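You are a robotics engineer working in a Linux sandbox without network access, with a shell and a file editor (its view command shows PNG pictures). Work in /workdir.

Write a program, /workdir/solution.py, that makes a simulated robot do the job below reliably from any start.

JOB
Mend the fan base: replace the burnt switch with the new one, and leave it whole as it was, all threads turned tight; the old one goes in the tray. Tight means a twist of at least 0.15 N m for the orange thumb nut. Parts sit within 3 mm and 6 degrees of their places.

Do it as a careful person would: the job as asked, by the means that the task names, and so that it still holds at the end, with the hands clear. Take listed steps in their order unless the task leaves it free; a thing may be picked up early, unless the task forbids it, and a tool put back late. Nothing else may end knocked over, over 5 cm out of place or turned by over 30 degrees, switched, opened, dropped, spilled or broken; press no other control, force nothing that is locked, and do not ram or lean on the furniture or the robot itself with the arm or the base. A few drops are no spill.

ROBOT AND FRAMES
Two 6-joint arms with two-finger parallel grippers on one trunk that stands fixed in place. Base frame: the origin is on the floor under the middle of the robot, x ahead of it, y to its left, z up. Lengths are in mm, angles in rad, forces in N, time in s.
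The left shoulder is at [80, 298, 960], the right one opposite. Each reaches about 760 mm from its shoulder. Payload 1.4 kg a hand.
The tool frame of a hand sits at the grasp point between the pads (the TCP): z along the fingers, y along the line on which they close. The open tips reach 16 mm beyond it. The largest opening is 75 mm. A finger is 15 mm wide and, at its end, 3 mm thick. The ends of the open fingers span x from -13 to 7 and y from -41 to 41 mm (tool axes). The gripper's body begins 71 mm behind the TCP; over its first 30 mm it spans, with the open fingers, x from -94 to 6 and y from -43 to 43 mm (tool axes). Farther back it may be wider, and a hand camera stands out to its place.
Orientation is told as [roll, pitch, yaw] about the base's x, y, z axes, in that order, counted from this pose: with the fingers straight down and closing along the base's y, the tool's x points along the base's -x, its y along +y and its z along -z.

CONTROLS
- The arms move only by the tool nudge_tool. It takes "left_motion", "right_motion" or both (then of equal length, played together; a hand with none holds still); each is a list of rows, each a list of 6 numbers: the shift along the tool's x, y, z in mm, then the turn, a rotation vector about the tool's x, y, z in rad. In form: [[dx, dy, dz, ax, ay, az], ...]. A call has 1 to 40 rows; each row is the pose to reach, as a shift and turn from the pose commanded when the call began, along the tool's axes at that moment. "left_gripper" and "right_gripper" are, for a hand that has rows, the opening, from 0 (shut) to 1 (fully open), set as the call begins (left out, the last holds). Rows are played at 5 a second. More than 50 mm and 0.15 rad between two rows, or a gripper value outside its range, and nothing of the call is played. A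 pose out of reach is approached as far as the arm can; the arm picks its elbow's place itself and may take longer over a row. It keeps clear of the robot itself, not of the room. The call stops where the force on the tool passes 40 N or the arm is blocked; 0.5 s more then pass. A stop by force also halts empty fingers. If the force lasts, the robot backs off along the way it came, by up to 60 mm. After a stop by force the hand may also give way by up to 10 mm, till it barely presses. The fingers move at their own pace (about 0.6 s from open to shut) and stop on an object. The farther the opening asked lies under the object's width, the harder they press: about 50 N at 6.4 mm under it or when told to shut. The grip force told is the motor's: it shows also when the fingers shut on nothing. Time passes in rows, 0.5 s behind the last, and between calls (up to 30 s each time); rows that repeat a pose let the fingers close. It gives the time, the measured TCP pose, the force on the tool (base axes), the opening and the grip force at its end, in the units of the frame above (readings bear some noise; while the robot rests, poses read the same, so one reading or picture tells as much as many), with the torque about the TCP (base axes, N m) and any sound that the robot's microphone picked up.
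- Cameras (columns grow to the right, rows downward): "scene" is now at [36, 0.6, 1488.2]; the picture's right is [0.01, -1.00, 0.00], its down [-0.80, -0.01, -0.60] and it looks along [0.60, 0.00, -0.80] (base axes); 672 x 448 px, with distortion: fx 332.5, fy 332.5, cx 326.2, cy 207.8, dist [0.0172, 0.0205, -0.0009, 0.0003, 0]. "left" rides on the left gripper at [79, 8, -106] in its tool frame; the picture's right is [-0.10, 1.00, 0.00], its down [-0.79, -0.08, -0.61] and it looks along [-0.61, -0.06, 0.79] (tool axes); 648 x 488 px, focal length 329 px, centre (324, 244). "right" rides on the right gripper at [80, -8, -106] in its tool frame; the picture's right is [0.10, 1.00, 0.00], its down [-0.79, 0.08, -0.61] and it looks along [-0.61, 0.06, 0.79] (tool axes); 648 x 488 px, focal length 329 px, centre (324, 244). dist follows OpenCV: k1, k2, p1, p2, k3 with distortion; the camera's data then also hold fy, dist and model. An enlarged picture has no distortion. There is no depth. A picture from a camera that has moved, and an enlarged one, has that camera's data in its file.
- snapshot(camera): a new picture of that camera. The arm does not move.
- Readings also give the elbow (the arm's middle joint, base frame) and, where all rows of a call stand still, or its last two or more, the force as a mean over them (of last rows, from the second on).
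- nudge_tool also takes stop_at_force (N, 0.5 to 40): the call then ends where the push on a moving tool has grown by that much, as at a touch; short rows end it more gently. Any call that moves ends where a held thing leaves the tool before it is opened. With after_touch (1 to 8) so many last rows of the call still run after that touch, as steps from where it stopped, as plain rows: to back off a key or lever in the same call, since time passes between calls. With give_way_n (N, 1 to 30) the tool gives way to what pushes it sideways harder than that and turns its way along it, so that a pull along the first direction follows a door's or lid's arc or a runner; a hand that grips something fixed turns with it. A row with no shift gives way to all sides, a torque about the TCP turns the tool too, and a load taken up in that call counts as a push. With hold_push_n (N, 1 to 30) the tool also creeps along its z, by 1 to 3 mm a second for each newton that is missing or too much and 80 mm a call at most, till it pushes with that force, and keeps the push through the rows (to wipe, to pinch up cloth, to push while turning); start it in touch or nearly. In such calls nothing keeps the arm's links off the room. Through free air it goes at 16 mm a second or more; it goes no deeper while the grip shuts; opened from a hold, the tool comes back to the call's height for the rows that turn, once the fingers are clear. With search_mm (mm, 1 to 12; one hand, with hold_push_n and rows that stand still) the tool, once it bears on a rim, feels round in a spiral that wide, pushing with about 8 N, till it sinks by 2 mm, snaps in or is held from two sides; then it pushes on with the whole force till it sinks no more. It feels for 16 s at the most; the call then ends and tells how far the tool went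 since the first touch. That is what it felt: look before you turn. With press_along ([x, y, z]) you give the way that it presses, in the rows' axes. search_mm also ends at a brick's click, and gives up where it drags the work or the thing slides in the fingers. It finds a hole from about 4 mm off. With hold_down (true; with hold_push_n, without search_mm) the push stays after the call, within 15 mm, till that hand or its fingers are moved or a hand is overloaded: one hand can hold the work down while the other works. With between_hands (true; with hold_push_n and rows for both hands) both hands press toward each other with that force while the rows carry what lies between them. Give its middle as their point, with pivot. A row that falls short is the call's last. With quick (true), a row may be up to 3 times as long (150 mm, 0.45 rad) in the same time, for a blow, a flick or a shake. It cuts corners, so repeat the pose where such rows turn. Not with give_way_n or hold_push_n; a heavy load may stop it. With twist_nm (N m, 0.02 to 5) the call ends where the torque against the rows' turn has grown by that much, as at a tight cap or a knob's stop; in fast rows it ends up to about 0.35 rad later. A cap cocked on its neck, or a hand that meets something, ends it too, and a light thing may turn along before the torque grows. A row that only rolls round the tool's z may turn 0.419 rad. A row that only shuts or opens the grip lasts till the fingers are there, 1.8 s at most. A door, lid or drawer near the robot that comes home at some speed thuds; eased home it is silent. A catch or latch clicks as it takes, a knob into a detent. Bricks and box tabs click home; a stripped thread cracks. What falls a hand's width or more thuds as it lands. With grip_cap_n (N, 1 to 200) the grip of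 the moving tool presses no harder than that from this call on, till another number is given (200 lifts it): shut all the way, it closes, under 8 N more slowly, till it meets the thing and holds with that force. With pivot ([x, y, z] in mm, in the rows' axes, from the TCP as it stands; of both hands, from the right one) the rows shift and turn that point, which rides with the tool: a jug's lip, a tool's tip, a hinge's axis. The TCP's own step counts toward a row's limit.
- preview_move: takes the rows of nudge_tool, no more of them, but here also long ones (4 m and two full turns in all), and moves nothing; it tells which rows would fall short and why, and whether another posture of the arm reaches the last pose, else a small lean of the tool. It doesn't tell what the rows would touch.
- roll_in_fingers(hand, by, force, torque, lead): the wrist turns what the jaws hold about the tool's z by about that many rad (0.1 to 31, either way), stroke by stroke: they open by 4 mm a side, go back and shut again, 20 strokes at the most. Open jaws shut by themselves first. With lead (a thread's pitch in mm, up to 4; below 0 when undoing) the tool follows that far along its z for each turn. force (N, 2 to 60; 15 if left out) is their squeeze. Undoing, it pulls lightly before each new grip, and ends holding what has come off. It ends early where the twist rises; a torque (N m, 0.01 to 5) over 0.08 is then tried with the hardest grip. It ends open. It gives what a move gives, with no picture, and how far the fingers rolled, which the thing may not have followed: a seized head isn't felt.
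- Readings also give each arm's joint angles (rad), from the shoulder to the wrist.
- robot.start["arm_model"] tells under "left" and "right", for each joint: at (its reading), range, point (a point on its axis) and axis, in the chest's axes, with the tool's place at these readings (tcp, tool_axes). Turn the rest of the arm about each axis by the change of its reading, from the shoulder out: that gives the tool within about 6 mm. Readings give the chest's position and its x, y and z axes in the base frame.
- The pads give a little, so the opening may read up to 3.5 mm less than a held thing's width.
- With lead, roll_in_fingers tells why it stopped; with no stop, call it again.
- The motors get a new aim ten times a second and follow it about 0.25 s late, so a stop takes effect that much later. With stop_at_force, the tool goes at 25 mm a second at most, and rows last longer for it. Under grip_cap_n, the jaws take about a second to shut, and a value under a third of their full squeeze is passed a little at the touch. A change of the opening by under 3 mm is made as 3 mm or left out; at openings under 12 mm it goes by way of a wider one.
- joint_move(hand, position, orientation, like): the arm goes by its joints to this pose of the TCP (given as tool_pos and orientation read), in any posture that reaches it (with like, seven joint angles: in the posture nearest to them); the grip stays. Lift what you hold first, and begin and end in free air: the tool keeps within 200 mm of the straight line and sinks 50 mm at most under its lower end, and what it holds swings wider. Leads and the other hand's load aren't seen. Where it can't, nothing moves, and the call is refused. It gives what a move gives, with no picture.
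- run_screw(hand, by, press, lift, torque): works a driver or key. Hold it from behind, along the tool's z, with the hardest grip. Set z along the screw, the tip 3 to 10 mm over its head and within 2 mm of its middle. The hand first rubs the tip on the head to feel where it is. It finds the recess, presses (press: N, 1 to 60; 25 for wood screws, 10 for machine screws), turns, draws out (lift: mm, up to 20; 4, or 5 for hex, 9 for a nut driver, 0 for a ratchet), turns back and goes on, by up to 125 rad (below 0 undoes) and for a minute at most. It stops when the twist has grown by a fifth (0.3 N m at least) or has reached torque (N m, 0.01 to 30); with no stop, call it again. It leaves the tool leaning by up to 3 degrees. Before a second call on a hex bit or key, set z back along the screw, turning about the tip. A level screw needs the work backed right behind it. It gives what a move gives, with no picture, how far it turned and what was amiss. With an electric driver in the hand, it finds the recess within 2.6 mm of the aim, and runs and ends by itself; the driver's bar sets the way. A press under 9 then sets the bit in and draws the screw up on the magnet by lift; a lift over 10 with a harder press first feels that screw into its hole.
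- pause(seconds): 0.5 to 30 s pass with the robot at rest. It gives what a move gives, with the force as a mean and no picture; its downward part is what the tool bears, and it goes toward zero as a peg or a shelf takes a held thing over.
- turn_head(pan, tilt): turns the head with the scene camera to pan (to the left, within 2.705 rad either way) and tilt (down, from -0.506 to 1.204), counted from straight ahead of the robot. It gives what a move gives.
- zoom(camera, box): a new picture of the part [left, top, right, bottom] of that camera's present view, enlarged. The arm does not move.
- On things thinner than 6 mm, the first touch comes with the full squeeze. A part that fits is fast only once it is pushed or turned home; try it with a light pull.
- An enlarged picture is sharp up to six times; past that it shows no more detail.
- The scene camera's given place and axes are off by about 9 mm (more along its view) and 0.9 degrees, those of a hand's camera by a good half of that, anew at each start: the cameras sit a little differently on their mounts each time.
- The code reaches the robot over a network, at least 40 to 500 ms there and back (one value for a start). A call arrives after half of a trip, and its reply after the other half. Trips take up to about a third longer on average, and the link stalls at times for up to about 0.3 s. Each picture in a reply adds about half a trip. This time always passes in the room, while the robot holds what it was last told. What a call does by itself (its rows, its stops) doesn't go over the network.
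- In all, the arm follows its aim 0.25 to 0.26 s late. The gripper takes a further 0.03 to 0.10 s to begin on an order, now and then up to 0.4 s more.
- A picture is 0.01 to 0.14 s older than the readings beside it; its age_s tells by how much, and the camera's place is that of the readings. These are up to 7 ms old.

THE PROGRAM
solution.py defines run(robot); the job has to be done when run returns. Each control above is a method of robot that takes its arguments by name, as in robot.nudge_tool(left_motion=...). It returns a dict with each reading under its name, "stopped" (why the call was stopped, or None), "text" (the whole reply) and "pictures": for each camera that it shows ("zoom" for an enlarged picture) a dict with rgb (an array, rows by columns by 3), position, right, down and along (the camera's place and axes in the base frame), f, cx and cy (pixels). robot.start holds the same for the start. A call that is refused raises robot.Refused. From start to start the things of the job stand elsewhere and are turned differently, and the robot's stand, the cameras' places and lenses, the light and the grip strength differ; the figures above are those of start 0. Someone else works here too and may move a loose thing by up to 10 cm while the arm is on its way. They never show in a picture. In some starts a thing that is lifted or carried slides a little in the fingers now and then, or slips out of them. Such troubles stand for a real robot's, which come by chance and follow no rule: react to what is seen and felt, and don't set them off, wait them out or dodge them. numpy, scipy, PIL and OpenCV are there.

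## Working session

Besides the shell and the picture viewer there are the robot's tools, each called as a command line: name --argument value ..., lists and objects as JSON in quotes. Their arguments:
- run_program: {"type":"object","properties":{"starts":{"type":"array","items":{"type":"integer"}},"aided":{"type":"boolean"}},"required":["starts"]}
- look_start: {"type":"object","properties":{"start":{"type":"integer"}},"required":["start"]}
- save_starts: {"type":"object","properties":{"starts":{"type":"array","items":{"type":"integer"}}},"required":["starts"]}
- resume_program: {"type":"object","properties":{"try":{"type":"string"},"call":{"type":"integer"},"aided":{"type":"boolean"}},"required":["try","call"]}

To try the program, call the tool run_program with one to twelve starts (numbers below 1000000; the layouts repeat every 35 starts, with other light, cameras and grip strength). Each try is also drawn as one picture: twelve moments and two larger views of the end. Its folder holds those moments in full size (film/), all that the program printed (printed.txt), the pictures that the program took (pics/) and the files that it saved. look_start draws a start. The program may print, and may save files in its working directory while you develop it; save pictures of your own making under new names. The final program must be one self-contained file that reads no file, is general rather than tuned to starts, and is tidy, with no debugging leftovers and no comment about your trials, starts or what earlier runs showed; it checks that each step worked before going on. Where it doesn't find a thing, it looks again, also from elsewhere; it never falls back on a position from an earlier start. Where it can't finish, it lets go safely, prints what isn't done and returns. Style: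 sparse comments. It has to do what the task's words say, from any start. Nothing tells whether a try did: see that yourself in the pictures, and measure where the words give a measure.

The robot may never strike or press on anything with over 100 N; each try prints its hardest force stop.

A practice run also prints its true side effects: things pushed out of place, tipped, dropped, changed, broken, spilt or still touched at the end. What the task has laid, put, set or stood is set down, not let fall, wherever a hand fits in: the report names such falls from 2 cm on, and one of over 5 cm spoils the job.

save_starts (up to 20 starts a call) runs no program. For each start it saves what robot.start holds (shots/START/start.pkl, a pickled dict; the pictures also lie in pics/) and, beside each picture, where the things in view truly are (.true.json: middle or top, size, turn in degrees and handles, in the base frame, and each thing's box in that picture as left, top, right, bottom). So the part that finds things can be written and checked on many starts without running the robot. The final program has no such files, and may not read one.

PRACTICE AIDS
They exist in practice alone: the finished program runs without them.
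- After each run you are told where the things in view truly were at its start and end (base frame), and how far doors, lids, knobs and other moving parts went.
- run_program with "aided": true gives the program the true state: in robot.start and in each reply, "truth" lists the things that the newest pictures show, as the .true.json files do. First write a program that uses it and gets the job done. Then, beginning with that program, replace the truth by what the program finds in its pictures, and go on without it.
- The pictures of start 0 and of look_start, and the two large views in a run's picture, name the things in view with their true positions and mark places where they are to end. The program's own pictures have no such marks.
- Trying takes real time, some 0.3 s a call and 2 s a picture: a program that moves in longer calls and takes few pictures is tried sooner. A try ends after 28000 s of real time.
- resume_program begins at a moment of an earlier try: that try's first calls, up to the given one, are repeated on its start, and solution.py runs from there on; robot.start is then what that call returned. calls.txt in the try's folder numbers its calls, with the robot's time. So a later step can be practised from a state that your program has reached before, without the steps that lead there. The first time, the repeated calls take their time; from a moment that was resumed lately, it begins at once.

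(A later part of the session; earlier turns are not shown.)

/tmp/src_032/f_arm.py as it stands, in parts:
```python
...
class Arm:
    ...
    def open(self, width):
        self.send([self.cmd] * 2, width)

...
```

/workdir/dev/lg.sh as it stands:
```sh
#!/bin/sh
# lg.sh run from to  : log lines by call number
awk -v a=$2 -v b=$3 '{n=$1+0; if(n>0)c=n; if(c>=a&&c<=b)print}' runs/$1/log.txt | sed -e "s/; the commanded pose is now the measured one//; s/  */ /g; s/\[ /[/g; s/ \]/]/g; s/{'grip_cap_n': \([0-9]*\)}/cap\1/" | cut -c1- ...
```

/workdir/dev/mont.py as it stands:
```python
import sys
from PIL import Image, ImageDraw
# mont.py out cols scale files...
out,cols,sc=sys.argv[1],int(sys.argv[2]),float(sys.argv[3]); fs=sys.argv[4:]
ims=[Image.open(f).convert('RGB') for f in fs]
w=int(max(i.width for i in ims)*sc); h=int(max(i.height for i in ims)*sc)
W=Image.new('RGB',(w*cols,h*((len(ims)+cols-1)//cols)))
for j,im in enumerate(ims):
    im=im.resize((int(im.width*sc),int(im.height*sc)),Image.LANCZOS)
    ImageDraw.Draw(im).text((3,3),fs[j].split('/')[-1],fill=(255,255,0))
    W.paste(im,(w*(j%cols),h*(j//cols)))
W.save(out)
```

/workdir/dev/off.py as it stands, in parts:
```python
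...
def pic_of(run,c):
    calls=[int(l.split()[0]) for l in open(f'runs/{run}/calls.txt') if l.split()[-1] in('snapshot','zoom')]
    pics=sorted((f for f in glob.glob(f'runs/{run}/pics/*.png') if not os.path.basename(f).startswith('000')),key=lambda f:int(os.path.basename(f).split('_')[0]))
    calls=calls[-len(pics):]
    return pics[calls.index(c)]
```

```bash
cd /workdir; cat src/h_plan.py
```

```text
# ---------------------------------------------------------------- planning

ALL_ROUND = grid_moves(turns=np.arange(24) * 15 * DEG)
STOPOVER = 2.5
# For tight spots: the cost of a grip that is off the middle, shallower, rolled, begun with less opening, or askew.
GRIP_CHANGES = [(abs(x) + 0.4 * z + abs(roll) / 0.1 + narrower / 6 + abs(askew) / 0.1, x,
                 shift(z=12 - z) @ pose(rz(askew) @ rx(roll)) @ shift(z=-12), narrower, askew)
                for (narrower, askew), x, z, roll in itertools.product([(0, 0), (6, 0), (0, 0.35), (0, -0.35)],
                                                                       (0, 1, -1, 2, -2), (0, 2.5), (0, 0.14, -0.14))]


def guard_cost(readings, skin):
    """The robot keeps its hands off its own shelf, going by its readings; the shelf may also hide what they hold."""
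    cost, near = np.zeros(len(readings)), readings[:, 0, 3] < SHELF.corners[:, 0].max() + 150
    P = skin @ readings[near, :3, :3].transpose(0, 2, 1) + readings[near, None, :3, 3]
    apart = (np.abs(P - SHELF.middle) - np.ptp(SHELF.corners, axis=0) / 2).max(2).min(1)
    cost[near] = np.where(apart < 3, np.inf, 5 * np.exp(-np.maximum(apart, 0) / 8))
    eye, tip = (readings @ [*point, 1] for point in ([80, 0, -106], [8, 0, 12]))
    crossing = eye + (tip - eye) * (SHELF.corners[:, 2].max() - eye[:, 2:3]) / (tip - eye)[:, 2:3]
    return cost + 1.5 * (near & (crossing[:, 0] < SHELF.corners[:, 0].max() + 5) & (tip[:, 2] < SHELF.corners[:, 2].max()))


def ease(arm, terrain, tools, width, lift):
    """The cost of each tool pose; infinite where the arm cannot come down to it from lift above."""
    cost = np.full(len(tools), np.inf)
    high = raised(tools, lift)
    spare = np.minimum(arm.spare(tools), np.maximum(arm.spare(high), arm.spare(leaned(arm.hand, high, 3 * DEG))))
    k = np.flatnonzero(spare > 0)
    if len(k) == 0:
        return cost
    skin, q = hand_skin(arm.hand, width), arm.joints_for(tools[k])
    tips, body = skin[skin[:, 2] > -12], skin[skin[:, 2] <= -12]
    readings, (_, hinge, wrist) = arm_points(arm.hand, q)
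    cost[k] = np.exp(-spare[k] / 0.09) + 1.5 * np.exp((Q_LOW[2] - q[:, 2]) / 0.1) + guard_cost(readings, skin)
    cost[k[np.minimum(terrain.above(wrist, 44), terrain.above(hinge, 44)) < 48]] = np.inf
    for points, margin, least, price in ((tips, 2, 0.5, np.inf), (body, 0, 0, np.inf), (body, 2, 2, 3), (tips, 6, 0.5, 0.5)):
        k = np.flatnonzero(np.isfinite(cost))
        cost[k[terrain.gaps(tools[k], points, margin) < least]] += price
    for margin, weight in ((6, 1.), (14, 0.5)):
        cost[k] += weight * np.exp(-np.maximum(terrain.gaps(tools[k], body, margin), -4) / 7)
    for T in arm.shunned:
        like = np.einsum('nij,ij->n', tools[:, :3, :3], T[:3, :3]) > 1 + 2 * np.cos(12 * DEG)
        cost += 1.5 * (like & (np.linalg.norm(tools[:, :3, 3] - T[:3, 3], axis=1) < 40))
    return cost


def leaning(tools):
    return np.arccos(np.clip(-tools[..., 2, 2], -1, 1))


def route(arm, terrain, goal, skin):
    """Tool poses that lead to the goal, as low as they can and clear of everything."""
    start = arm.pose
    first, last = arm.joints_for(start), arm.joints_for(goal)
    count = int(2 + max(gap(start, goal)[0] / 18, np.abs(last - first).max() / 0.09))
    t = np.linspace(0, 1, count)[:, None]
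    swept = arm.pose_at(first + t * (last - first))
    line = start[:3, 3] + t * (goal[:3, 3] - start[:3, 3])
    aside = np.cross(UP, line[-1] - line[0])
    best = (np.inf, None)
    for places in [swept[:, :3, 3]] + [line + bulge * np.sin(np.pi * t) * aside for bulge in (0, .2, -.2, .4, -.4)]:
        path = swept.copy()
        path[:, :3, 3] = places
        for _ in range(2):
            lowest = path[:, 2, 3] + np.maximum(22 - terrain.gaps(path, skin, 20), 0)
            path[:, 2, 3] = np.minimum(np.maximum.accumulate(lowest), np.maximum.accumulate(lowest[::-1])[::-1])
            q = np.clip(arm.joints_for(path, 0.4), Q_LOW - 0.05, Q_HIGH + 0.05)
            path = arm.pose_at(q)
        steps = np.linalg.norm(np.diff(np.r_[line[:1], path[:, :3, 3], line[-1:]], axis=0), axis=1)
        room = terrain.gaps(path, skin, 10).min()
        cost = steps.sum() + 3 * path[:, 2, 3].mean() + 40 * max(15 - room, 0) + 2 * (steps[0] + steps[-1])
        smooth = (np.abs(np.diff(q, axis=0)).max(1) < 0.25 + steps[1:-1] / 200).all()
        if room > 3 and smooth and cost < best[0]:
            best = (cost, path)
    if best[1] is None:
        arm.shunned.append(goal)
        raise Trouble(f'the {arm.hand} hand finds no free way')
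    return list(best[1])


def vantage(room, arm, point, distance, but=()):
    """A tool pose from which the hand's camera looks at a point from about that far."""
    toward = np.arctan2(*(point - shoulder(arm.hand))[1::-1])
    tries, costs = [], []
    for turn, lean, far in itertools.product(span(1.5, 0.25), np.arange(-0.5, 0.7, 0.1), (1, 1.25, 1.5, 1.8, 2.2)):
        R = tool_axes(toward + turn, lean)
        tries.append(pose(R, point - R @ (arm.mount[:3, 3] + far * distance * unit([-0.4, 0, 0.92]))))
        costs.append(far + 0.1 * abs(turn) + 0.3 * abs(lean))
    tries, terrain = np.array(tries), room.terrain()
    costs += ease(arm, terrain, tries, 75, 0) + 9 * (terrain.gaps(tries, hand_skin(arm.hand, 75), 20) < 25)
    solids = room.solids(but) + room.trunk()[:1]
    for k in np.argsort(costs)[:(costs < 9).sum()]:
        if not any(s.hides(apply(tries[k], arm.mount[:3, 3]), point[None] + 6 * UP)[0] for s in solids):
            return tries[k], costs[k]
    return None, np.inf


class Goal:
    """Poses at which a part may end, with their costs; suits tells which tool poses may leave it there."""

    def __init__(self, poses, costs=0., fine=False, suits=None):
        self.poses, self.costs, self.fine, self.suits = np.array(poses), np.zeros(len(poses)) + costs, fine, suits


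def free_places(room, part, rests, wish, count):
    """Poses on the bare table, at the spots that cost least by their room and by wish, and those costs."""
    taken = room.solids([part]) + [s for other in room.parts if other is not part for s in other.reserved]
    room_left = ndimage.distance_transform_edt(room.bare & ~footprint(taken)) * CELL
    spots = np.dstack(np.meshgrid(MAP_X[::8], MAP_Y[::8], [room.table], indexing='ij')).reshape(-1, 3)
    inner = np.ptp(part.shape.corners[:, :2], axis=0).min() / 2
    free = room_left[cells(spots)] - inner
    reach = np.min([np.abs(np.linalg.norm((spots - shoulder(hand))[:, :2], axis=1) - 370) for hand in SIDE], 0)
    brink = ndimage.distance_transform_edt(room.top)[cells(spots)] * CELL - min(inner, 30)
    costs = wish(spots) + np.exp(-free / 30) + 2.5 * np.exp(-brink / 35) + (reach / (220 if part.small else 110)) ** 2
    costs[free < 12] = np.inf
    chosen = []
    for k in np.argsort(costs)[:np.isfinite(costs).sum()]:
        if len(chosen) < count and all(np.linalg.norm(spots[k] - spots[other]) > 40 for other in chosen):
            chosen.append(k)
    poses, prices = [], []
    for rest in rests:
        rest = shift(*-apply(rest, part.shape.middle)[:2]) @ rest
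        for k, T in itertools.product(chosen, ALL_ROUND @ rest):
            T = shift(*spots[k]) @ T
            if room_left[cells(apply(T, part.skin))].min() > 8:
                poses.append(T)
                prices.append(costs[k])
    return np.reshape(poses, (-1, 4, 4)), np.array(prices)


class Plan:
    """The cheapest way to get a part to its goal, putting it down in between for another grip or hand if need be."""

    def __init__(self, room, part, goal, but=()):
        self.room, self.arms, self.part, self.goal = room, room.arms, part, goal
        self.terrain = room.terrain([part, *but])
        self.usable = np.where(part.usable, 0, np.inf)
        self.held = (self.costs(goal.poses, goal.fine, goal.suits) + goal.costs[:, None, None]).min(0, initial=np.inf) + self.usable
        self.stops = None

    def add_stops(self):
        """Works out the cost of going on from each stopover, and lowers that of holding the part by each grip."""
        if self.stops is not None:
            return
        part, ends = self.part, (self.part.middle, self.goal.poses[self.goal.costs.argmin(), :3, 3])
        self.stops, prices = free_places(self.room, part, part.rests[:3], lambda P: sum(np.linalg.norm(P - e, axis=1) for e in ends) / 900, 36)
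        self.slack = np.array([part.slack_at(T) for T in self.stops])
        take = self.costs(self.stops)
        rings = take.reshape(len(take), len(self.arms), -1, part.ring)
        give = np.min([np.roll(rings, k, 3).reshape(take.shape) + self.tilting(k * part.step, 0)[:, None, None] for k in range(-2, 3)], 0)
        for _ in range(3):
            self.onward = STOPOVER + prices + (take + self.held).min((1, 2))
            self.held = np.minimum(self.held, (give + self.onward[:, None, None]).min(0, initial=np.inf) + self.usable)

    def tilting(self, angle, more):
        return np.where(abs(angle) <= self.slack + more, 0.4 * (angle / self.slack) ** 2, np.inf)

    def price(self, arm, tools, opening, fine, suits):
        """The cost of holding the part with the tool at each pose."""
        cost = np.full(len(tools), np.inf)
        k = (np.abs(tools[:, 2, 1]) < 0.45) & (tools[:, 2, 2] < -0.45)
        if suits is not None:
            k[k] = suits(arm, tools[k])
        cost[k] = ease(arm, self.terrain, tools[k], opening, self.part.lift if fine else 40)
        return cost + (3 if fine else 0.5) * leaning(tools) ** 2 + 3 * tools[:, 2, 1] ** 2

    def costs(self, poses, fine=False, suits=None, change=np.eye(4), narrower=0):
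        """By pose, arm and grip."""
        part = self.part
        costs = np.empty((len(poses), len(self.arms), len(part.grips)))
        for (a, arm), width in itertools.product(enumerate(self.arms), set(part.widths)):
            k = part.widths == width
            tools = (poses[:, None] @ (part.grips[k] @ change)).reshape(-1, 4, 4)
            costs[:, a, k] = self.price(arm, tools, part.opening(width) - narrower, fine, suits).reshape(len(poses), k.sum())
        return costs + (part.widths != part.widths[0]) * (3 if fine else 0.1)

    def grip(self):
        """The arm, the grip, its width and the opening with which to take the part from where it lies."""
        part = self.part
        take = self.costs(part.pose[None], part.seated)[0]
        if not (take + self.held).min() < (take + self.usable).min() + self.held.min() + STOPOVER:
            self.add_stops()
        best = (np.inf, None)
        for penalty, aside, change, narrower, askew in GRIP_CHANGES[:1 if part.seated else None]:
            if penalty + self.held.min() < best[0] and (part.twins == 1 or not askew):
                change = shift(aside * (3 if part.small else 15)) @ change
                costs = self.costs(part.pose[None], part.seated, None, change, narrower)[0] + self.held + penalty
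                a, g = np.unravel_index(costs.argmin(), costs.shape)
                if costs[a, g] < best[0]:
                    grip = part.grips[g] @ change
                    width = np.ptp(part.shape.corners @ grip[:3, 1]) - 1 if askew else part.widths[g]
                    best = (costs[a, g], self.arms[a], grip, width, part.opening(part.widths[g]) - narrower)
        if best[1] is None:
            raise Trouble(f'no hand can take the {part.name} to its place')
        trace('plan', self, *best)  # DEV
        return best[1:]

    def leaving(self, tools, fine=False, suits=None):
        """The cost of letting go at each tool pose; a part that has slid up in the fingers may end just short of the table."""
        arm, opening = self.part.arm, self.part.opening(self.part.width)
        costs = self.price(arm, tools, opening, fine, suits)
        return costs if fine else np.minimum(costs, self.price(arm, raised(tools, 4), opening, fine, suits) + 1.5)

    def place(self):
        """Where to put the part that a hand holds, and whether that is the goal."""
        part, goal = self.part, self.goal
        grip = inv(part.in_hand)
        ends = self.leaving(goal.poses @ grip, goal.fine, goal.suits) + goal.costs
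        best = (ends.min(), goal.poses[ends.argmin()], True)
        if best[0] < self.held.min() + STOPOVER:
            return best[1:]
        self.add_stops()
        for angle in span(2 * part.step, part.step / 2):
            point = shift(*apply(part.in_hand, part.shape.middle))
            tools = self.stops @ grip @ point @ pose(ry(angle)) @ inv(point)
            costs = self.leaving(tools) + self.tilting(angle, 2 * DEG) + self.onward
            if costs.min(initial=np.inf) < best[0]:
                best = (costs.min(), tools[costs.argmin()] @ part.in_hand, False)
        if not np.isfinite(best[0]):
            raise Trouble(f'there is no place for the {part.name}')
        return best[1:]


def parking(room, part):
    """Places on the table for a part that is taken off the base."""
    def wish(P):
        crowd = sum(np.exp(-(np.linalg.norm(P - t.middle, axis=1) - part.shape.radius) / 70) for t in (room.new, room.tray) if t.pose is not None)
        return np.linalg.norm(P - part.home[:3, 3], axis=1) / 250 + 2 * crowd

    poses, costs = free_places(room, part, part.rests[:1], wish, 40)
    if len(poses) == 0:
        raise Trouble(f'there is no room for the {part.name}')
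    return Goal(poses, costs)


def tray_floor(room, part):
    spots = room.tray.pose @ grid_moves((0, -22, 22), zs=[4])
    rests = [shift(*-apply(rest, part.shape.middle)[:2]) @ rest for rest in part.rests]
    return Goal([S @ T @ rest for S in spots for T in ALL_ROUND for rest in rests], np.repeat([0, 0.5, 0.5], len(ALL_ROUND) * len(rests)))


def in_seat(room, part):
    return Goal([part.home], fine=True)


def stroke_for(room, nut):
    """The arm that turns a nut best, and the tool poses of its anticlockwise stroke."""
    terrain, step = room.terrain([nut]), 8 * DEG
    best = (np.inf, None, None)
    for arm, g in itertools.product(room.arms, range(-8, 7)):
        tools = nut.home @ grid_moves(turns=np.arange(90) * step) @ nut.grips[g % nut.ring]
        costs = ease(arm, terrain, tools, nut.opening(nut.widths[0]), 18) / 2 + 2 * leaning(tools) ** 2
        for i, n in itertools.product(range(45), range(5, 26)):
            cost = costs[i:i + n].max() + 2 / ((n - 1) * step)
            if cost < best[0]:
                best = (cost, arm, tools[i:i + n])
    if best[1] is None:
        raise Trouble(f'no hand can turn the {nut.name}')
    return best[1:]


def sweep(stroke):
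    """The anticlockwise turns that a stroke makes."""
    return (len(stroke) - 1) * heading(stroke[1] @ inv(stroke[0])) / (2 * np.pi)


def about(nut, angles):
    """The motions that turn things about a nut's stud."""
    return nut.home @ grid_moves(turns=angles) @ inv(nut.home)


def on_stud(room, nut):
    """The nut on its stud, held so that the hand can go on clockwise."""
    terrain = room.terrain([nut])

    def suits(arm, tools):
        return np.all([ease(arm, terrain, M @ tools, nut.opening(nut.widths[0]), 18) < 4 for M in about(nut, [-24 * DEG, -48 * DEG])], 0)

    return Goal(nut.home @ grid_moves(turns=np.arange(45) * 8 * DEG), suits=suits)
```

```bash
cd /workdir; sh dev/lg.sh 032_start42 0 30 170 | head -60; ls runs/032_start42/ov | head -80
```

```text
===== 0 find the parts
 0 mount left [81.84 -0.55 -103.47] 0.9
 0 mount right [86.06 -7.94 -103.31] 1.0
 1 7 r n26 [256.8 -504. 1031.8] lag [0. -1.4 -0.4] [-0.3 -0.1 -0.4] F [-1. 0.6 -0.9] M [-0.02 -0.01 0.01] w 74.9 
 2 12 l n21 [254.2 501.4 1032.1] lag [-2.6 -1.2 -0.1] [0.1 0.5 0.3] F [-1.4 -0.9 -1.1] M [-0.02 0.04 0.02] w 74.9 
 7 search leaflet 0.98 [303.7 -52.2 -0.6] tilt 0.0 yaw 15.3
 7 search tray 0.73 [-4.2 -234.7 0.] tilt 0.0 yaw 73.6
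 10 26 l n27 g75 [-39.6 14.5 200.4] lag [0.2 -0.2 0.7] [0.1 -0.3 0.6] F [-2.9 0.6 -0.9] M [-0.03 0.01 -0.03] w 74.9 
 11 sight fan base 0.97 309 change [-2.4 6.5 11.9] [1.49 -1.28 1.56]
 12 30 l n12 g75 [-48.6 112. 138.1] lag [-0.7 1. 1.7] [0.4 0.1 0.3] F [0. 0.2 0.8] M [0.05 0.06 0.02] w 74.9 
 13 sight fan base 0.98 318 change [-0.3 -0.2 0.2] [-0.4 -0.04 -0.14]
 14 34 l n10 g75 [21.7 129.2 128.5] lag [-2.8 1.1 1.1] [0.3 0.4 0.3] F [-3.2 -0.1 -0.1] M [0.02 0. 0.01] w 74.9 
 15 sight fan base 0.88 184 change [-1. -0.5 -0.7] [-0.04 0.2 -0.06]
 16 41 l n26 [-227.4 351.8 292.3] lag [1.2 1. -0.] [0. -0.4 -0.4] F [-0.3 0.2 0.1] M [0.01 -0.03 0.01] w 74.9 
 17 50 r n40 g75 [-60.4 -53.9 179.2] lag [1.8 0.6 3.] [0.4 -0.4 -0.6] F [-2.1 -1.6 -0.5] M [-0.01 -0.01 -0.03] w 74.9 
 18 51 r n1 g75 [-60.4 -53.9 179.1] lag [1.8 0.6 2.9] [0.4 -0.4 -0.6] F [-1.3 -1.2 0.1] M [-0.02 -0.05 -0.06] w 74.9 
 19 sight fan base 0.92 257 change [1.2 5.7 6.6] [-2.45 -2.45 5.7]
 20 56 r n13 g75 [1.2 -153.3 125.1] lag [1.7 -0.1 1.] [-0. -0.2 -0.5] F [-2.4 -1.6 -0.1] M [-0.01 -0.06 -0.03] w 74.9 
 21 sight fan base 0.86 306 change [0.5 -0.4 2.1] [0.35 0.11 -0.2]
 22 recognise new switch 0.41 0.22 
 23 62 r n9 g75 [40.5 -135.1 126.2] lag [-1.4 -0.8 1.3] [-0.2 0.5 0.5] F [-0.9 -0.6 0.6] M [-0.06 0.08 0.05] w 74.9 
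 24 sight fan base 0.79 124 change [-0.4 0.2 0.2] [-0.02 0.02 0.09]
 25 66 r n11 g75 [46.1 -214.2 83.] lag [1.6 1.7 2.2] [0.3 -0.7 0.4] F [-4. -2.3 0.] M [0.03 -0.03 0.01] w 74.9 
 26 sight fan base 0.94 104 change [1.3 0.9 1.1] [0.19 -0.14 -0.18]
 27 70 r n11 g75 [-42.3 -228.5 83.7] lag [1.1 -0.1 -1.9] [0.1 0.1 0.1] F [2.9 1.8 -0.4] M [-0.02 -0.02 0.] w 74.9 
 28 sight fan base 0.92 97 change [0.3 -1.3 -1.1] [-0.1 -0.01 -0.22]
 29 79 r n34 [-228.8 -651.9 289.6] lag [0.2 -0.9 0.4] [-0.3 -0.1 -0.4] F [-1. 0.8 -1.1] M [-0.02 0. -0.05] w 74.9 
 30 86 l n31 g75 [134.6 143. 105.9] lag [-2. 1.7 1.7] [0.2 0. 0.6] F [-3.2 -0. 0.1] M [0.01 -0.03 0.02] w 74.9 
0007_search.jpg
0011_sight.jpg
0013_sight.jpg
0015_sight.jpg
0019_sight.jpg
0021_sight.jpg
0024_sight.jpg
0026_sight.jpg
0028_sight.jpg
0031_sight.jpg
0037_rec.jpg
0040_sight.jpg
0042_sight.jpg
0086_measure.jpg
0088_sight.jpg
0089_measure.jpg
0101_sight.jpg
0102_sight.jpg
0104_sight.jpg
0106_sight.jpg
0189_measure.jpg
0191_sight.jpg
0192_measure.jpg
0206_sight.jpg
0207_sight.jpg
0209_sight.jpg
0214_sight.jpg
0227_measure.jpg
0230_measure.jpg
0245_sight.jpg
0247_sight.jpg
0252_sight.jpg
0268_measure.jpg
0271_measure.jpg
0286_sight.jpg
0288_sight.jpg
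0293_sight.jpg
0305_measure.jpg
0307_sight.jpg
0308_measure.jpg
0309_sight.jpg
0322_sight.jpg
0323_sight.jpg
```

```bash
cd /workdir; sh dev/lg.sh 032_start42 306 348 170 | head -70; sh dev/lg.sh 032_start40 348 362 200
```

```text
 306 774 l n27 [-15.3 -229.8 75.4] lag [-0.4 1.6 -1.6] [0.1 0.5 -0.4] F [-1.8 1.3 0.2] M [0.02 0.02 -0.02] w 15.1 
 307 sight fan base 1.0 23 change [-1.6 -0. -2.] [0.16 0.25 -0.15]
 308 measure burnt switch 0.69 55 change [0.1 0. -0.] [0.1 -0.1 -0.] TRUE [-8. -233. 56.] t0 err [3.2 -0.1 3.2]
 308 likeness 0.78
 309 sight tray 0.74 65 change [-4.1 0.7 -1.8] [0.35 0.32 -0.21]
 310 778 l n3 [-13. -231.2 50.1] lag [-0.8 0.6 1.1] [-0.1 0.3 -0.6] F [-1.9 2. 0.6] M [0.01 0.02 -0.04] w 15.1 
 311 779 l n1 [-13. -229.9 45.2] lag [-1.3 2.2 -0.8] [0.2 0.6 -0.4] F [-2.9 2.8 0.8] M [0.02 0.07 -0.02] w 15.1 
 312 780 l n1 [-12.2 -232. 43.5] lag [-1. 1.4 -0.1] [0. 0.4 -0.5] F [-3.3 3.2 1.1] M [0. 0.03 -0.02] w 15.1 
 313 781 l n1 [-11.6 -231.9 41.1] lag [-0.4 1.4 0.7] [0.1 0.3 -0.4] F [-1.5 1.6 -0.2] M [0.01 0.06 0.] w 15.1 
 314 782 l n1 [-11.6 -231.9 39.1] lag [-0.4 1.4 0.8] [0. 0.3 -0.5] F [0.1 -0.1 1.] M [-0.01 0.03 -0.03] w 15.1 
 315 783 l n1 [-11.9 -232.1 37.4] lag [-0.4 1.1 1.] [0. 0.3 -0.5] F [-0.3 -0.2 0.7] M [-0.02 0.06 0.] w 15.1 
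 316 784 l n1 [-12.1 -232.2 35.6] lag [-0.4 0.8 1.2] [0. 0.3 -0.5] F [-0.6 -0.2 1.] M [0. 0.08 -0.02] w 15.1 
 317 785 l n1 [-12. -232.4 33.6] lag [-0.2 0.4 1.2] [0. 0.3 -0.5] F [0.1 -0.9 0.2] M [0. 0.04 -0.02] w 15.1 
 318 786 l n1 [-11.7 -232. 32.2] lag [0.2 0.5 1.8] [0. 0.3 -0.5] F [0.7 -1.1 7.9] M [-0.02 0.09 0.01] w 15.1 
 319 788 l n1 [-11.6 -232.2 32.9] lag [0. 0.7 -0.8] [-0. 0.2 -0.5] F [0.1 0. 3.3] M [-0.02 0.02 -0.04] w 15.1 
 320 789 l n2 g30 [-10.8 -232.5 33.8] lag [0.8 0.4 0.1] [-0.1 -0. -0.4] F [-2.4 2.6 0.6] M [-0.03 0.03 -0.01] w 30.0 
 321 791 l n5 [-9.4 -232.2 53.3] lag [1.1 1. -6.2] [0. 0.1 0.1] F [-0.3 0.6 -1.3] M [-0.03 0. 0.] w 30.0 
 322 sight fan base 1.0 23 change [-2. -1.9 -1.1] [-0.09 0.12 -0.18]
 323 sight burnt switch 0.67 76 change [-2.9 0.3 -2.4] [-0.91 -3.91 -0.13]
 323 likeness 0.65
 323 LOCATED burnt switch [-7. -233.4 13.5] tilt 4.2 yaw -16.6
CHECKPOINT 6 call 323
===== 6 fit the new switch
 323 TROUBLE no hand can take the new switch to its place
 324 799 l n2 g40 [-9.3 -232.4 54.5] lag [1.5 0.9 -4.6] [-0.1 0. 0.1] F [-0.8 0.6 -0.8] M [-0.01 -0.02 -0.01] w 40.1 
 325 800 l n1 [-9.3 -232.4 57.9] lag [1.5 0.9 -6.2] [-0.1 0. 0.1] F [0.3 0.4 -2.5] M [-0.04 -0.01 -0.01] w 40.1 
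 326 801 l n1 [-9. -233. 61.] lag [1.8 0.3 -6.1] [-0.1 0. 0.1] F [-0.8 0.2 -1.1] M [-0.03 -0.01 -0.02] w 40.1 
 327 802 l n3 [-7.8 -233.1 75.6] lag [0.9 0.6 -5.7] [-0. -0. -0.] F [-1.3 0.1 -2.1] M [-0.03 -0.04 -0.04] w 40.1 
 327 TROUBLE no hand can take the new switch to its place
 328 809 l n2 g50 [-7.8 -232.9 76.] lag [0.9 0.8 -5.3] [-0. -0. -0.] F [2.4 -2.9 -0.7] M [-0.03 -0.01 0.01] w 50.2 
 329 810 l n1 [-7.3 -233.4 80.] lag [1.4 0.3 -6.3] [-0.1 -0. 0.1] F [-0.6 0.5 -1.1] M [-0.02 0. 0.01] w 50.2 
 330 811 l n1 [-7.4 -233.4 83.4] lag [1.3 0.3 -5.9] [0.1 0. 0.] F [-0.8 0.4 -1.6] M [0. -0.02 0.] w 50.2 
 331 812 l n3 [-5.7 -234.2 101.1] lag [1.4 0. -2.6] [-0.3 -0.2 0.1] F [-1.4 1.6 -0.3] M [-0.01 -0.03 -0.02] w 50.2 
 331 TROUBLE no hand can take the new switch to its place
 332 819 l n2 g60 [-5.4 -234.5 102.1] lag [1.7 -0.3 -1.6] [-0.3 -0.3 0.1] F [-1. 0.8 -0.3] M [-0.03 0. 0.04] w 60.0 
 333 820 l n1 [-4. -235.9 109.1] lag [3.1 -1.7 0.4] [-0.6 -0.7 0.] F [-2.8 3.6 -1.5] M [0.01 0. -0.02] w 60.0 
 334 822 l n4 [-2.9 -236.5 122.9] lag [0.8 0.1 -6.5] [0.2 0.2 0.1] F [1. -1.1 -0.8] M [-0.02 0.02 0.03] w 60.0 
 334 TROUBLE no hand can take the new switch to its place
 335 828 l n2 g70 [-2.3 -235.6 124.1] lag [1.4 1. -5.3] [0.2 0.2 0.1] F [1.4 -1.5 -0.3] M [-0.01 0. -0.03] w 70.1 
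 336 830 l n1 [-4.2 -235.1 128.4] lag [-0.5 1.5 -6.] [0.5 0.6 0.1] F [3.6 -3.2 0.] M [0.01 0.02 0.02] w 70.1 
 337 831 l n1 [-3.1 -236.2 131.2] lag [0.6 0.4 -6.2] [0.2 0.3 0.1] F [0.1 -1.1 -1.5] M [-0.02 0.01 -0.01] w 70.1 
 338 832 l n3 [-1.7 -236.2 146.5] lag [1.1 0.7 -5.] [0.2 0.2 0.1] F [-0.2 -1. -0.9] M [0.02 0. 0.04] w 70.1 
 338 TROUBLE no hand can take the new switch to its place
 339 839 l n2 g75 [-1.3 -236.1 147.4] lag [1.5 0.8 -4.1] [0.2 0.2 0.2] F [2.6 -2.6 0.1] M [-0.03 -0.02 -0.02] w 74.9 
 340 840 l n1 [-2.9 -234.9 150.2] lag [-0.1 2. -6.3] [0.5 0.5 0.1] F [4.4 -3.4 0.4] M [-0.02 0.01 -0.02] w 74.9 
 341 841 l n1 [-2. -235.6 154.9] lag [0.8 1.3 -4.6] [0.3 0.3 0.1] F [2.9 -3. -0.2] M [-0.01 -0.02 -0.03] w 74.9 
 342 842 l n3 [-0.2 -235.1 169.5] lag [1.5 1.1 -5.7] [0. 0.1 0.2] F [3.3 -3.1 0.2] M [0.01 0.01 -0.03] w 74.9 
 342 TROUBLE no hand can take the new switch to its place
 343 849 l n2 g75 [-0.2 -234.8 169.9] lag [1.5 1.4 -5.3] [0. 0.1 0.2] F [2.7 -2.9 0.3] M [-0.01 -0.01 -0.04] w 74.9 
 344 850 l n1 [-1.4 -235.3 174.7] lag [0.3 0.9 -5.5] [0.2 0.2 0.] F [3.4 -3.7 1.3] M [0.03 0.04 0.01] w 74.9 
 345 851 l n1 [-0.5 -235.6 178.6] lag [1.2 0.6 -4.6] [0. 0.1 0.1] F [3.7 -2.6 0.3] M [-0.02 -0.02 -0.02] w 74.9 
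 346 853 l n3 [1.5 -235.7 194.4] lag [1.7 0.6 -4.6] [0.1 0. 0.2] F [-1.9 0.9 -1.9] M [-0.02 -0.02 0.] w 74.9 
 346 TROUBLE no hand can take the new switch to its place
 347 859 l n2 g75 [1.6 -235.9 195.5] lag [1.8 0.4 -3.5] [-0. -0.1 0.2] F [-0. 0.1 -0.7] M [-0.02 -0.02 0.] w 74.9 
 347 TROUBLE no hand can take the new switch to its place
 348 866 l n2 g75 [2.1 -236. 196.] lag [2.3 0.3 -3.] [-0. -0.1 0.2] F [0.8 -0.4 -0.9] M [0.02 0.01 0.01] w 74.9 
Traceback (most recent call last):
 File "solution.py", line 2471, in run
 J.insist(*step,tries=TRIES)
 ~~~~~~~~^^^^^^^^^^^^^^^^^^^
 File "solution.py", line 2082, in insist
 raise Trouble(troubles[-1] if troubles else 'it did not come right')
<run_path>.Trouble: no hand can take the new switch to its place

cpu 70.239115873
 348 669 r n5 [29.8 -243. 58.4] lag [-1.6 -1.4 -0.6] [-0.1 -0.3 -0.] F [0.1 -0.3 -1.6] M [-0.02 -0.02 0.01] w 30.0 
 349 sight fan base 1.0 27 change [0.3 -0.2 0.1] [0.03 -0.03 -0.13]
 350 sight burnt switch 0.75 99 change [0.1 1.4 -0.6] [-0.14 -0.13 0.28]
 350 likeness 0.58
 350 LOCATED burnt switch [28.9 -241.9 11.1] tilt 0.5 yaw -68.8
CHECKPOINT 6 call 350
===== 6 fit the new switch
 350 PLAN new switch from [-45.3 -251.1 8.2] tilt 90.0 yaw -101.8 right width 23.3 31.299999999999997 roll -8 lean -15 cost 18.89 stops
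 351 679 r n24 g31 [-53.1 -247.7 138.4] lag [-4.1 -0.3 80.8] [0.5 0.4 0.4] F [-0.2 0.8 0.7] M [0.01 0.01 0.04] w 30.0 {'right hand out of reach, approached as far as the arm can': "row 20 (row 20: the
 351 REFUSED it found no way there; nothing moved
 351 TROUBLE the right arm: out of reach
 352 681 r n2 g40 [-52.8 -247.7 137.1] lag [0.2 -0.2 -1.4] [-0.3 0.2 0.] F [-0.9 -0.7 0.2] M [0.05 0.06 0.03] w 40.1 
 353 682 r n1 [-51.9 -245.6 140.4] lag [2.3 0.7 -3.] [0. -0.3 -0.1] F [0. 0.4 -1.5] M [0.01 0. 0.01] w 40.1 
 354 682 r n1 [-52.1 -245. 143.5] lag [2.6 1.3 -2.9] [0. -0.3 0.] F [0.3 -0.9 -0.6] M [-0.01 -0.04 0.03] w 40.1 
 355 684 r n4 [-51. -242. 160.] lag [2.9 1.4 -3.5] [-0.1 0.1 -0.1] F [0.8 0. -1.9] M [0.05 -0.02 0.05] w 40.1 
 355 PLAN new switch from [-45.3 -251.1 8.2] tilt 90.0 yaw -101.8 right width 23.3 31.299999999999997 roll -8 lean -15 cost 20.39 stops
 356 693 r n15 g31 [-50.3 -245.1 56.4] lag [0.2 -0.2 -1.1] [-0.2 0.3 -0.3] F [-0.2 -0.2 0.] M [0.05 0.02 0.02] w 31.5 
 357 sight fan base 0.0 0 change [0. 0. 0.] [0. -0. -0.]
 358 sight new switch 0.0 0 change [-0. 0. 0.] [0. 0. -0.]
 359 sight fan base 0.0 0 change [0. 0. 0.] [0. -0. -0.]
 360 recognise new switch 0.74 0.03 
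 360 TROUBLE the new switch is not to be seen from the hand
 361 697 r n2 g42 [-49.9 -244.1 55.8] lag [1.2 0.3 -1.7] [-0.2 0. -0.3] F [-0.2 0.3 0.6] M [-0.01 0.02 0.04] w 41.4 
 362 698 r n1 [-49.5 -242.7 59.1] lag [2.4 1. -3.3] [0.1 -0.4 -0.3] F [-0.1 -0.2 -0.6] M [0.04 -0.02 -0.04] w 41.4 
```

```bash
cd /workdir; sh dev/lg.sh 032_start42 30 42 200 | head -30; python dev/mont.py /tmp/m.jpg 2 0.9 runs/032_start42/ov/0031_sight.jpg runs/032_start42/ov/0037_rec.jpg runs/032_start40/ov/0357_sight.jpg runs/032_start40/ov/0358_sight.jpg; ls runs/032_start42/pics | head -40; cat dev/mock.py; cat dev/off.py
```

```text
 30 86 l n31 g75 [134.6 143. 105.9] lag [-2. 1.7 1.7] [0.2 0. 0.6] F [-3.2 -0. 0.1] M [0.01 -0.03 0.02] w 74.9 
 31 sight fan base 0.84 43 change [-0.7 0.4 -1.2] [-0.03 0.1 0.08]
 32 90 l n9 g75 [161.3 173.7 153.9] lag [1.6 1.6 1.2] [0.1 -0.4 0.6] F [-0.3 -0. -0.2] M [-0.01 -0.01 0.07] w 74.9 
 33 sight fan base 0.0 0 change [0. -0. 0.] [0. 0. 0.]
 34 98 l n31 [-229. 352.6 290.8] lag [0. 1.1 -1.2] [0.2 0.3 0.5] F [0.1 -0.1 -1.3] M [0.06 0.04 0.06] w 74.9 
 35 105 r n33 g75 [119.1 -308.9 198.2] lag [1.7 -0.4 2.6] [-0.2 -0.4 -0.6] F [-0.5 -0.4 0.3] M [-0.01 0.01 -0.04] w 74.9 
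 36 sight fan base 0.0 0 change [0. -0. 0.] [-0. 0. 0.]
 37 recognise new switch 0.54 0.52 [118.8 -52.8 20.] tilt 174.9 yaw -143.8 TRUE [117. -35. 8.] t90 err [2.4 -11.4 7.9]
CHECKPOINT 1 call 37
===== 1 take off the near thumb nut
 38 118 r n33 [-228.4 -651.9 288.] lag [0.7 -0.9 -1.2] [-0.4 -0.2 -0.6] F [-1.4 0.9 -1.4] M [0.01 0.02 0.] w 74.9 
 39 125 l n27 g40 [-61.5 61.9 125.4] lag [-2.7 -0.9 1.7] [-0.2 0.5 -0.4] F [-0.5 0.8 1.4] M [-0.02 0.05 -0.05] w 40.1 
 40 sight fan base 0.72 71 change [0.8 1.1 1.2] [0.1 -0.22 0.14]
 41 131 l n23 [-53.5 74.4 124.2] lag [0.8 0.8 0.5] [0.4 -0.1 0.7] F [-3.3 0. -0.6] M [-0.01 -0.01 -0.01] w 40.1 
 42 sight fan base 0.92 217 change [1.9 -0.6 0.3] [-0.21 -0.39 -0.16]
000_left.json
000_left.png
000_right.json
000_right.png
000_scene.json
000_scene.png
005_scene.json
005_scene.png
007_scene.json
007_scene.png
008_zoom.json
008_zoom.png
009_scene.json
009_scene.png
011_scene.json
011_scene.png
014_left.json
014_left.png
016_left.json
016_left.png
019_left.json
019_left.png
025_right.json
025_right.png
028_right.json
028_right.png
029_zoom.json
029_zoom.png
032_right.json
032_right.png
034_right.json
034_right.png
037_right.json
037_right.png
042_left.json
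042_left.png
044_left.json
044_left.png
049_right.json
049_right.png
exec(open('/workdir/dev/lib.py').read())
import time,io,os
src=open('/workdir/dev/devlog.py').read().replace("open('log.txt','w')","io.StringIO()")
exec(src)
DRAW=False
VERB=len(sys.argv)>1 and sys.argv[1]=='v'
notes=[]
def trace(kind,*a):
    if kind=='plan':
        plan,cost,arm,G,w,op=a; T=plan.part.pose@G; var='' if np.abs(plan.part.grips-G).max((1,2)).min()<1e-6 and op==plan.part.opening(w) else 'V'
        notes.append(f"{plan.part.name.split()[0][:4]}:{arm.hand[0]}{var}{np.degrees(np.arcsin(-T[2,0])):.0f}({cost:.1f})")
    elif kind=='place': notes.append(f">{rel(a[1])[0]:.0f},{rel(a[1])[1]:.0f}"+('' if a[2] else '*'))
    elif kind=='trouble': notes.append(f'!!{a[0]}')
def send(s,commands,grip=None,**o):
    s.resting=False; s.cmd=s.reading=commands[-1]; s.rowsum=getattr(s,'rowsum',0)+len(commands)
    if grip is not None: s.width=grip
Arm.send=send
def sink(s,T,depth,push,**k):
    p=next(p for p in ROOM[0].parts if p.arm is s); s.force=np.array([0,0,push+.1]); s.heard='snap'
    d=8 if depth==30 else min(depth,max((s.pose@p.in_hand)[2,3]-p.home[2,3],0))
    s.follow([raised(s.pose,-d)]); return s.pose
Arm.sink=sink
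Arm.feel_in=lambda s:None
Arm.relax=lambda s,*a:None
def orient(s,arm,view=None): arm.fixed_at=arm.pose; return True
Hands.orient=orient
def _loc(s,arm,p,w): s.room.note_seat(p); p.lost=False; return True
Hands.locate=_loc
Hands.measure=lambda s,*a:True
Hands.observe_from_above=lambda s,*a:True
def grasp(s,arm,part,width): arm.width=width
Hands.check_grip=grasp
Arm.pull=lambda s,f: f>10 or any(n.turns>5.5 and n.lost for n in ROOM[0].nuts)
Hands.locate_tray=lambda s,a:np.eye(4)
Repair.tighten=lambda s,*a:True
_turn=Repair.turn
def turn(s,nut,arm,stroke,f,**k):
    m=_turn(s,nut,arm,stroke,f,**k); return m[:-1] if k and nut.turns<0 else m
Repair.turn=turn
_sf=stroke_for
def stroke_for(room,nut):
    a,st=_sf(room,nut); notes.append(f"{nut.name[:3]}:{a.hand[0]}{np.degrees(np.arcsin(-st[0][2,0])):.0f}/{8*(len(st)-1)}"); return a,st
def truth_of(k):
    tr={}
    for f in glob.glob(f'shots/{k}/pics/*.true.json'):
        d=json.load(open(f)); d=d if isinstance(d,list) else d.get('things',d)
        for t in d: tr[t['name']]=t
    return tr
def room_of(k):
    R=ROOM[0]=Room(FakeRobot(pickle.load(open(f'shots/{k}/start.pkl','rb'))))
    tr=truth_of(k); c=tr['black base cover']; F=pose(rz((c['yaw']+90)*DEG),c['centre'][:2]+[740])
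    like=k if k<12 else 5 if c['yaw']<-100 else 0
    restore(R,pickle.load(open(f'runs/016_start{like}/state1.pkl','rb')))
    E=F@inv(R.base.pose); new=E@R.new.pose
    P=np.dstack(np.meshgrid(MAP_X,MAP_Y,[740.],indexing='ij')).reshape(len(MAP_X),-1,3)
    if k<12:
        back=cells(apply(inv(E),P)); R.bare,R.top=R.bare[back],R.top[back]
        for t in [R.tray,R.leaflet]+R.clutter: t.pose=E@t.pose
    else:
        Q=apply(inv(F),P); R.top=(Q[...,0]>-232)&(Q[...,0]<440)&(Q[...,1]>-590)&(Q[...,1]<610)&(P[...,0]>195)
        R.clutter=[]; R.add_clutter(block(26,55,0,11.5,(-109,-240)).at(F)); R.add_clutter(block(300,100,0,100,(50,-695)).at(F))
        R.tray.pose=pose(rz(tr['tray']['yaw']*DEG),tr['tray']['centre'][:2]+[740])
        lf=tr.get('leaflet'); R.leaflet.pose=pose(rz((lf['yaw']+90)*DEG),lf['centre'][:2]+[740]) if lf else F@shift(240)
        sw=tr['new switch']; new=pose(rz(sw['yaw']*DEG)@rx(np.pi/2*(1 if k%2 else -1))); new[:3,3]=sw['centre']-new[:3,:3]@R.new.shape.middle
        R.bare=R.top&~(np.abs(Q[...,0]-100)<50)*(np.abs(Q[...,1])<110)|R.top&(np.abs(Q[...,1])>110)
    R.set_base(F)
    if k in(3,6): new[:3,3]=tr['new switch']['centre']-new[:3,:3]@R.new.shape.middle
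    if k==6: new=shift(*tr['new switch']['centre'])@pose(rz(109*DEG)@ry(-.3)@rx(np.pi/2*np.sign(new[2,1])))@shift(*-R.new.shape.middle)
    if k in(5,7): new[:3,3]=(tr['new switch']['centre'] if k==5 else [597,115,748.2])-new[:3,:3]@R.new.shape.middle
    R.new.pose=new
    for p in all_parts(R): p.turns=0.; p.reserved=[]
    for A in R.arms:
        A.error[:]=0; A.cmd=A.reading=forward(A.hand,Q_REST); A.resting=True; A.trim=np.zeros(6)
    return R
if __name__=='__main__':
  for k in [int(x) for x in sys.argv[1:] if x.isdigit()] or range(35):
    R=room_of(k)
    if R is None: continue
    J=Repair(R); notes.clear(); t0=time.time()
    J.search=lambda p:setattr(p,'lost',False); R.survey=lambda:None
    try:
        for step in J.steps(): J.insist(*step[1:],tries=5)
    except Trouble as e: notes.append(f'FAILED {e}')
    print(k,R.base.pose[:2,3].round(),' '.join(dict.fromkeys(notes)),f'{time.time()-t0:.0f}s')
exec(open('/workdir/dev/mock.py').read().split("if __name"+"__")[0])
def room_from(run,n):
    k=int(run.split('start')[1])%35
    R=ROOM[0]=Room(FakeRobot(pickle.load(open(f'shots/{k}/start.pkl','rb'))))
    restore(R,pickle.load(open(f'runs/{run}/state{n}.pkl','rb')))
    return R
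def pic_of(run,c):
    calls=[int(l.split()[0]) for l in open(f'runs/{run}/calls.txt') if l.split()[-1] in('snapshot','zoom')]
    pics=sorted((f for f in glob.glob(f'runs/{run}/pics/*.png') if not os.path.basename(f).startswith('000')),key=lambda f:int(os.path.basename(f).split('_')[0]))
    calls=calls[-len(pics):]
    return pics[calls.index(c)]Traceback (most recent call last):
  File "/workdir/dev/mont.py", line 5, in <module>
    ims=[Image.open(f).convert('RGB') for f in fs]
         ~~~~~~~~~~^^^
    fp = builtins.open(filename, "rb")
FileNotFoundError: [Errno 2] No such file or directory: 'runs/032_start40/ov/0357_sight.jpg'
```

View /tmp/m.jpg

```text
The path /tmp/m.jpg does not exist. Please provide a valid path.
```

```bash
cd /workdir; cat > /tmp/p.py <<'E'
exec(open('/workdir/dev/off.py').read())
import sys
for a in sys.argv[1:]:
    r,c=a.split(':'); print(pic_of(r,int(c)))
E
python dev/mont.py /tmp/m.jpg 3 0.8 $(python /tmp/p.py 032_start42:36) runs/032_start42/ov/0037_rec.jpg  $(python /tmp/p.py 032_start40:357 032_start40:358 032_start40:360 032_start40:387)
```

```text
(no output)
```

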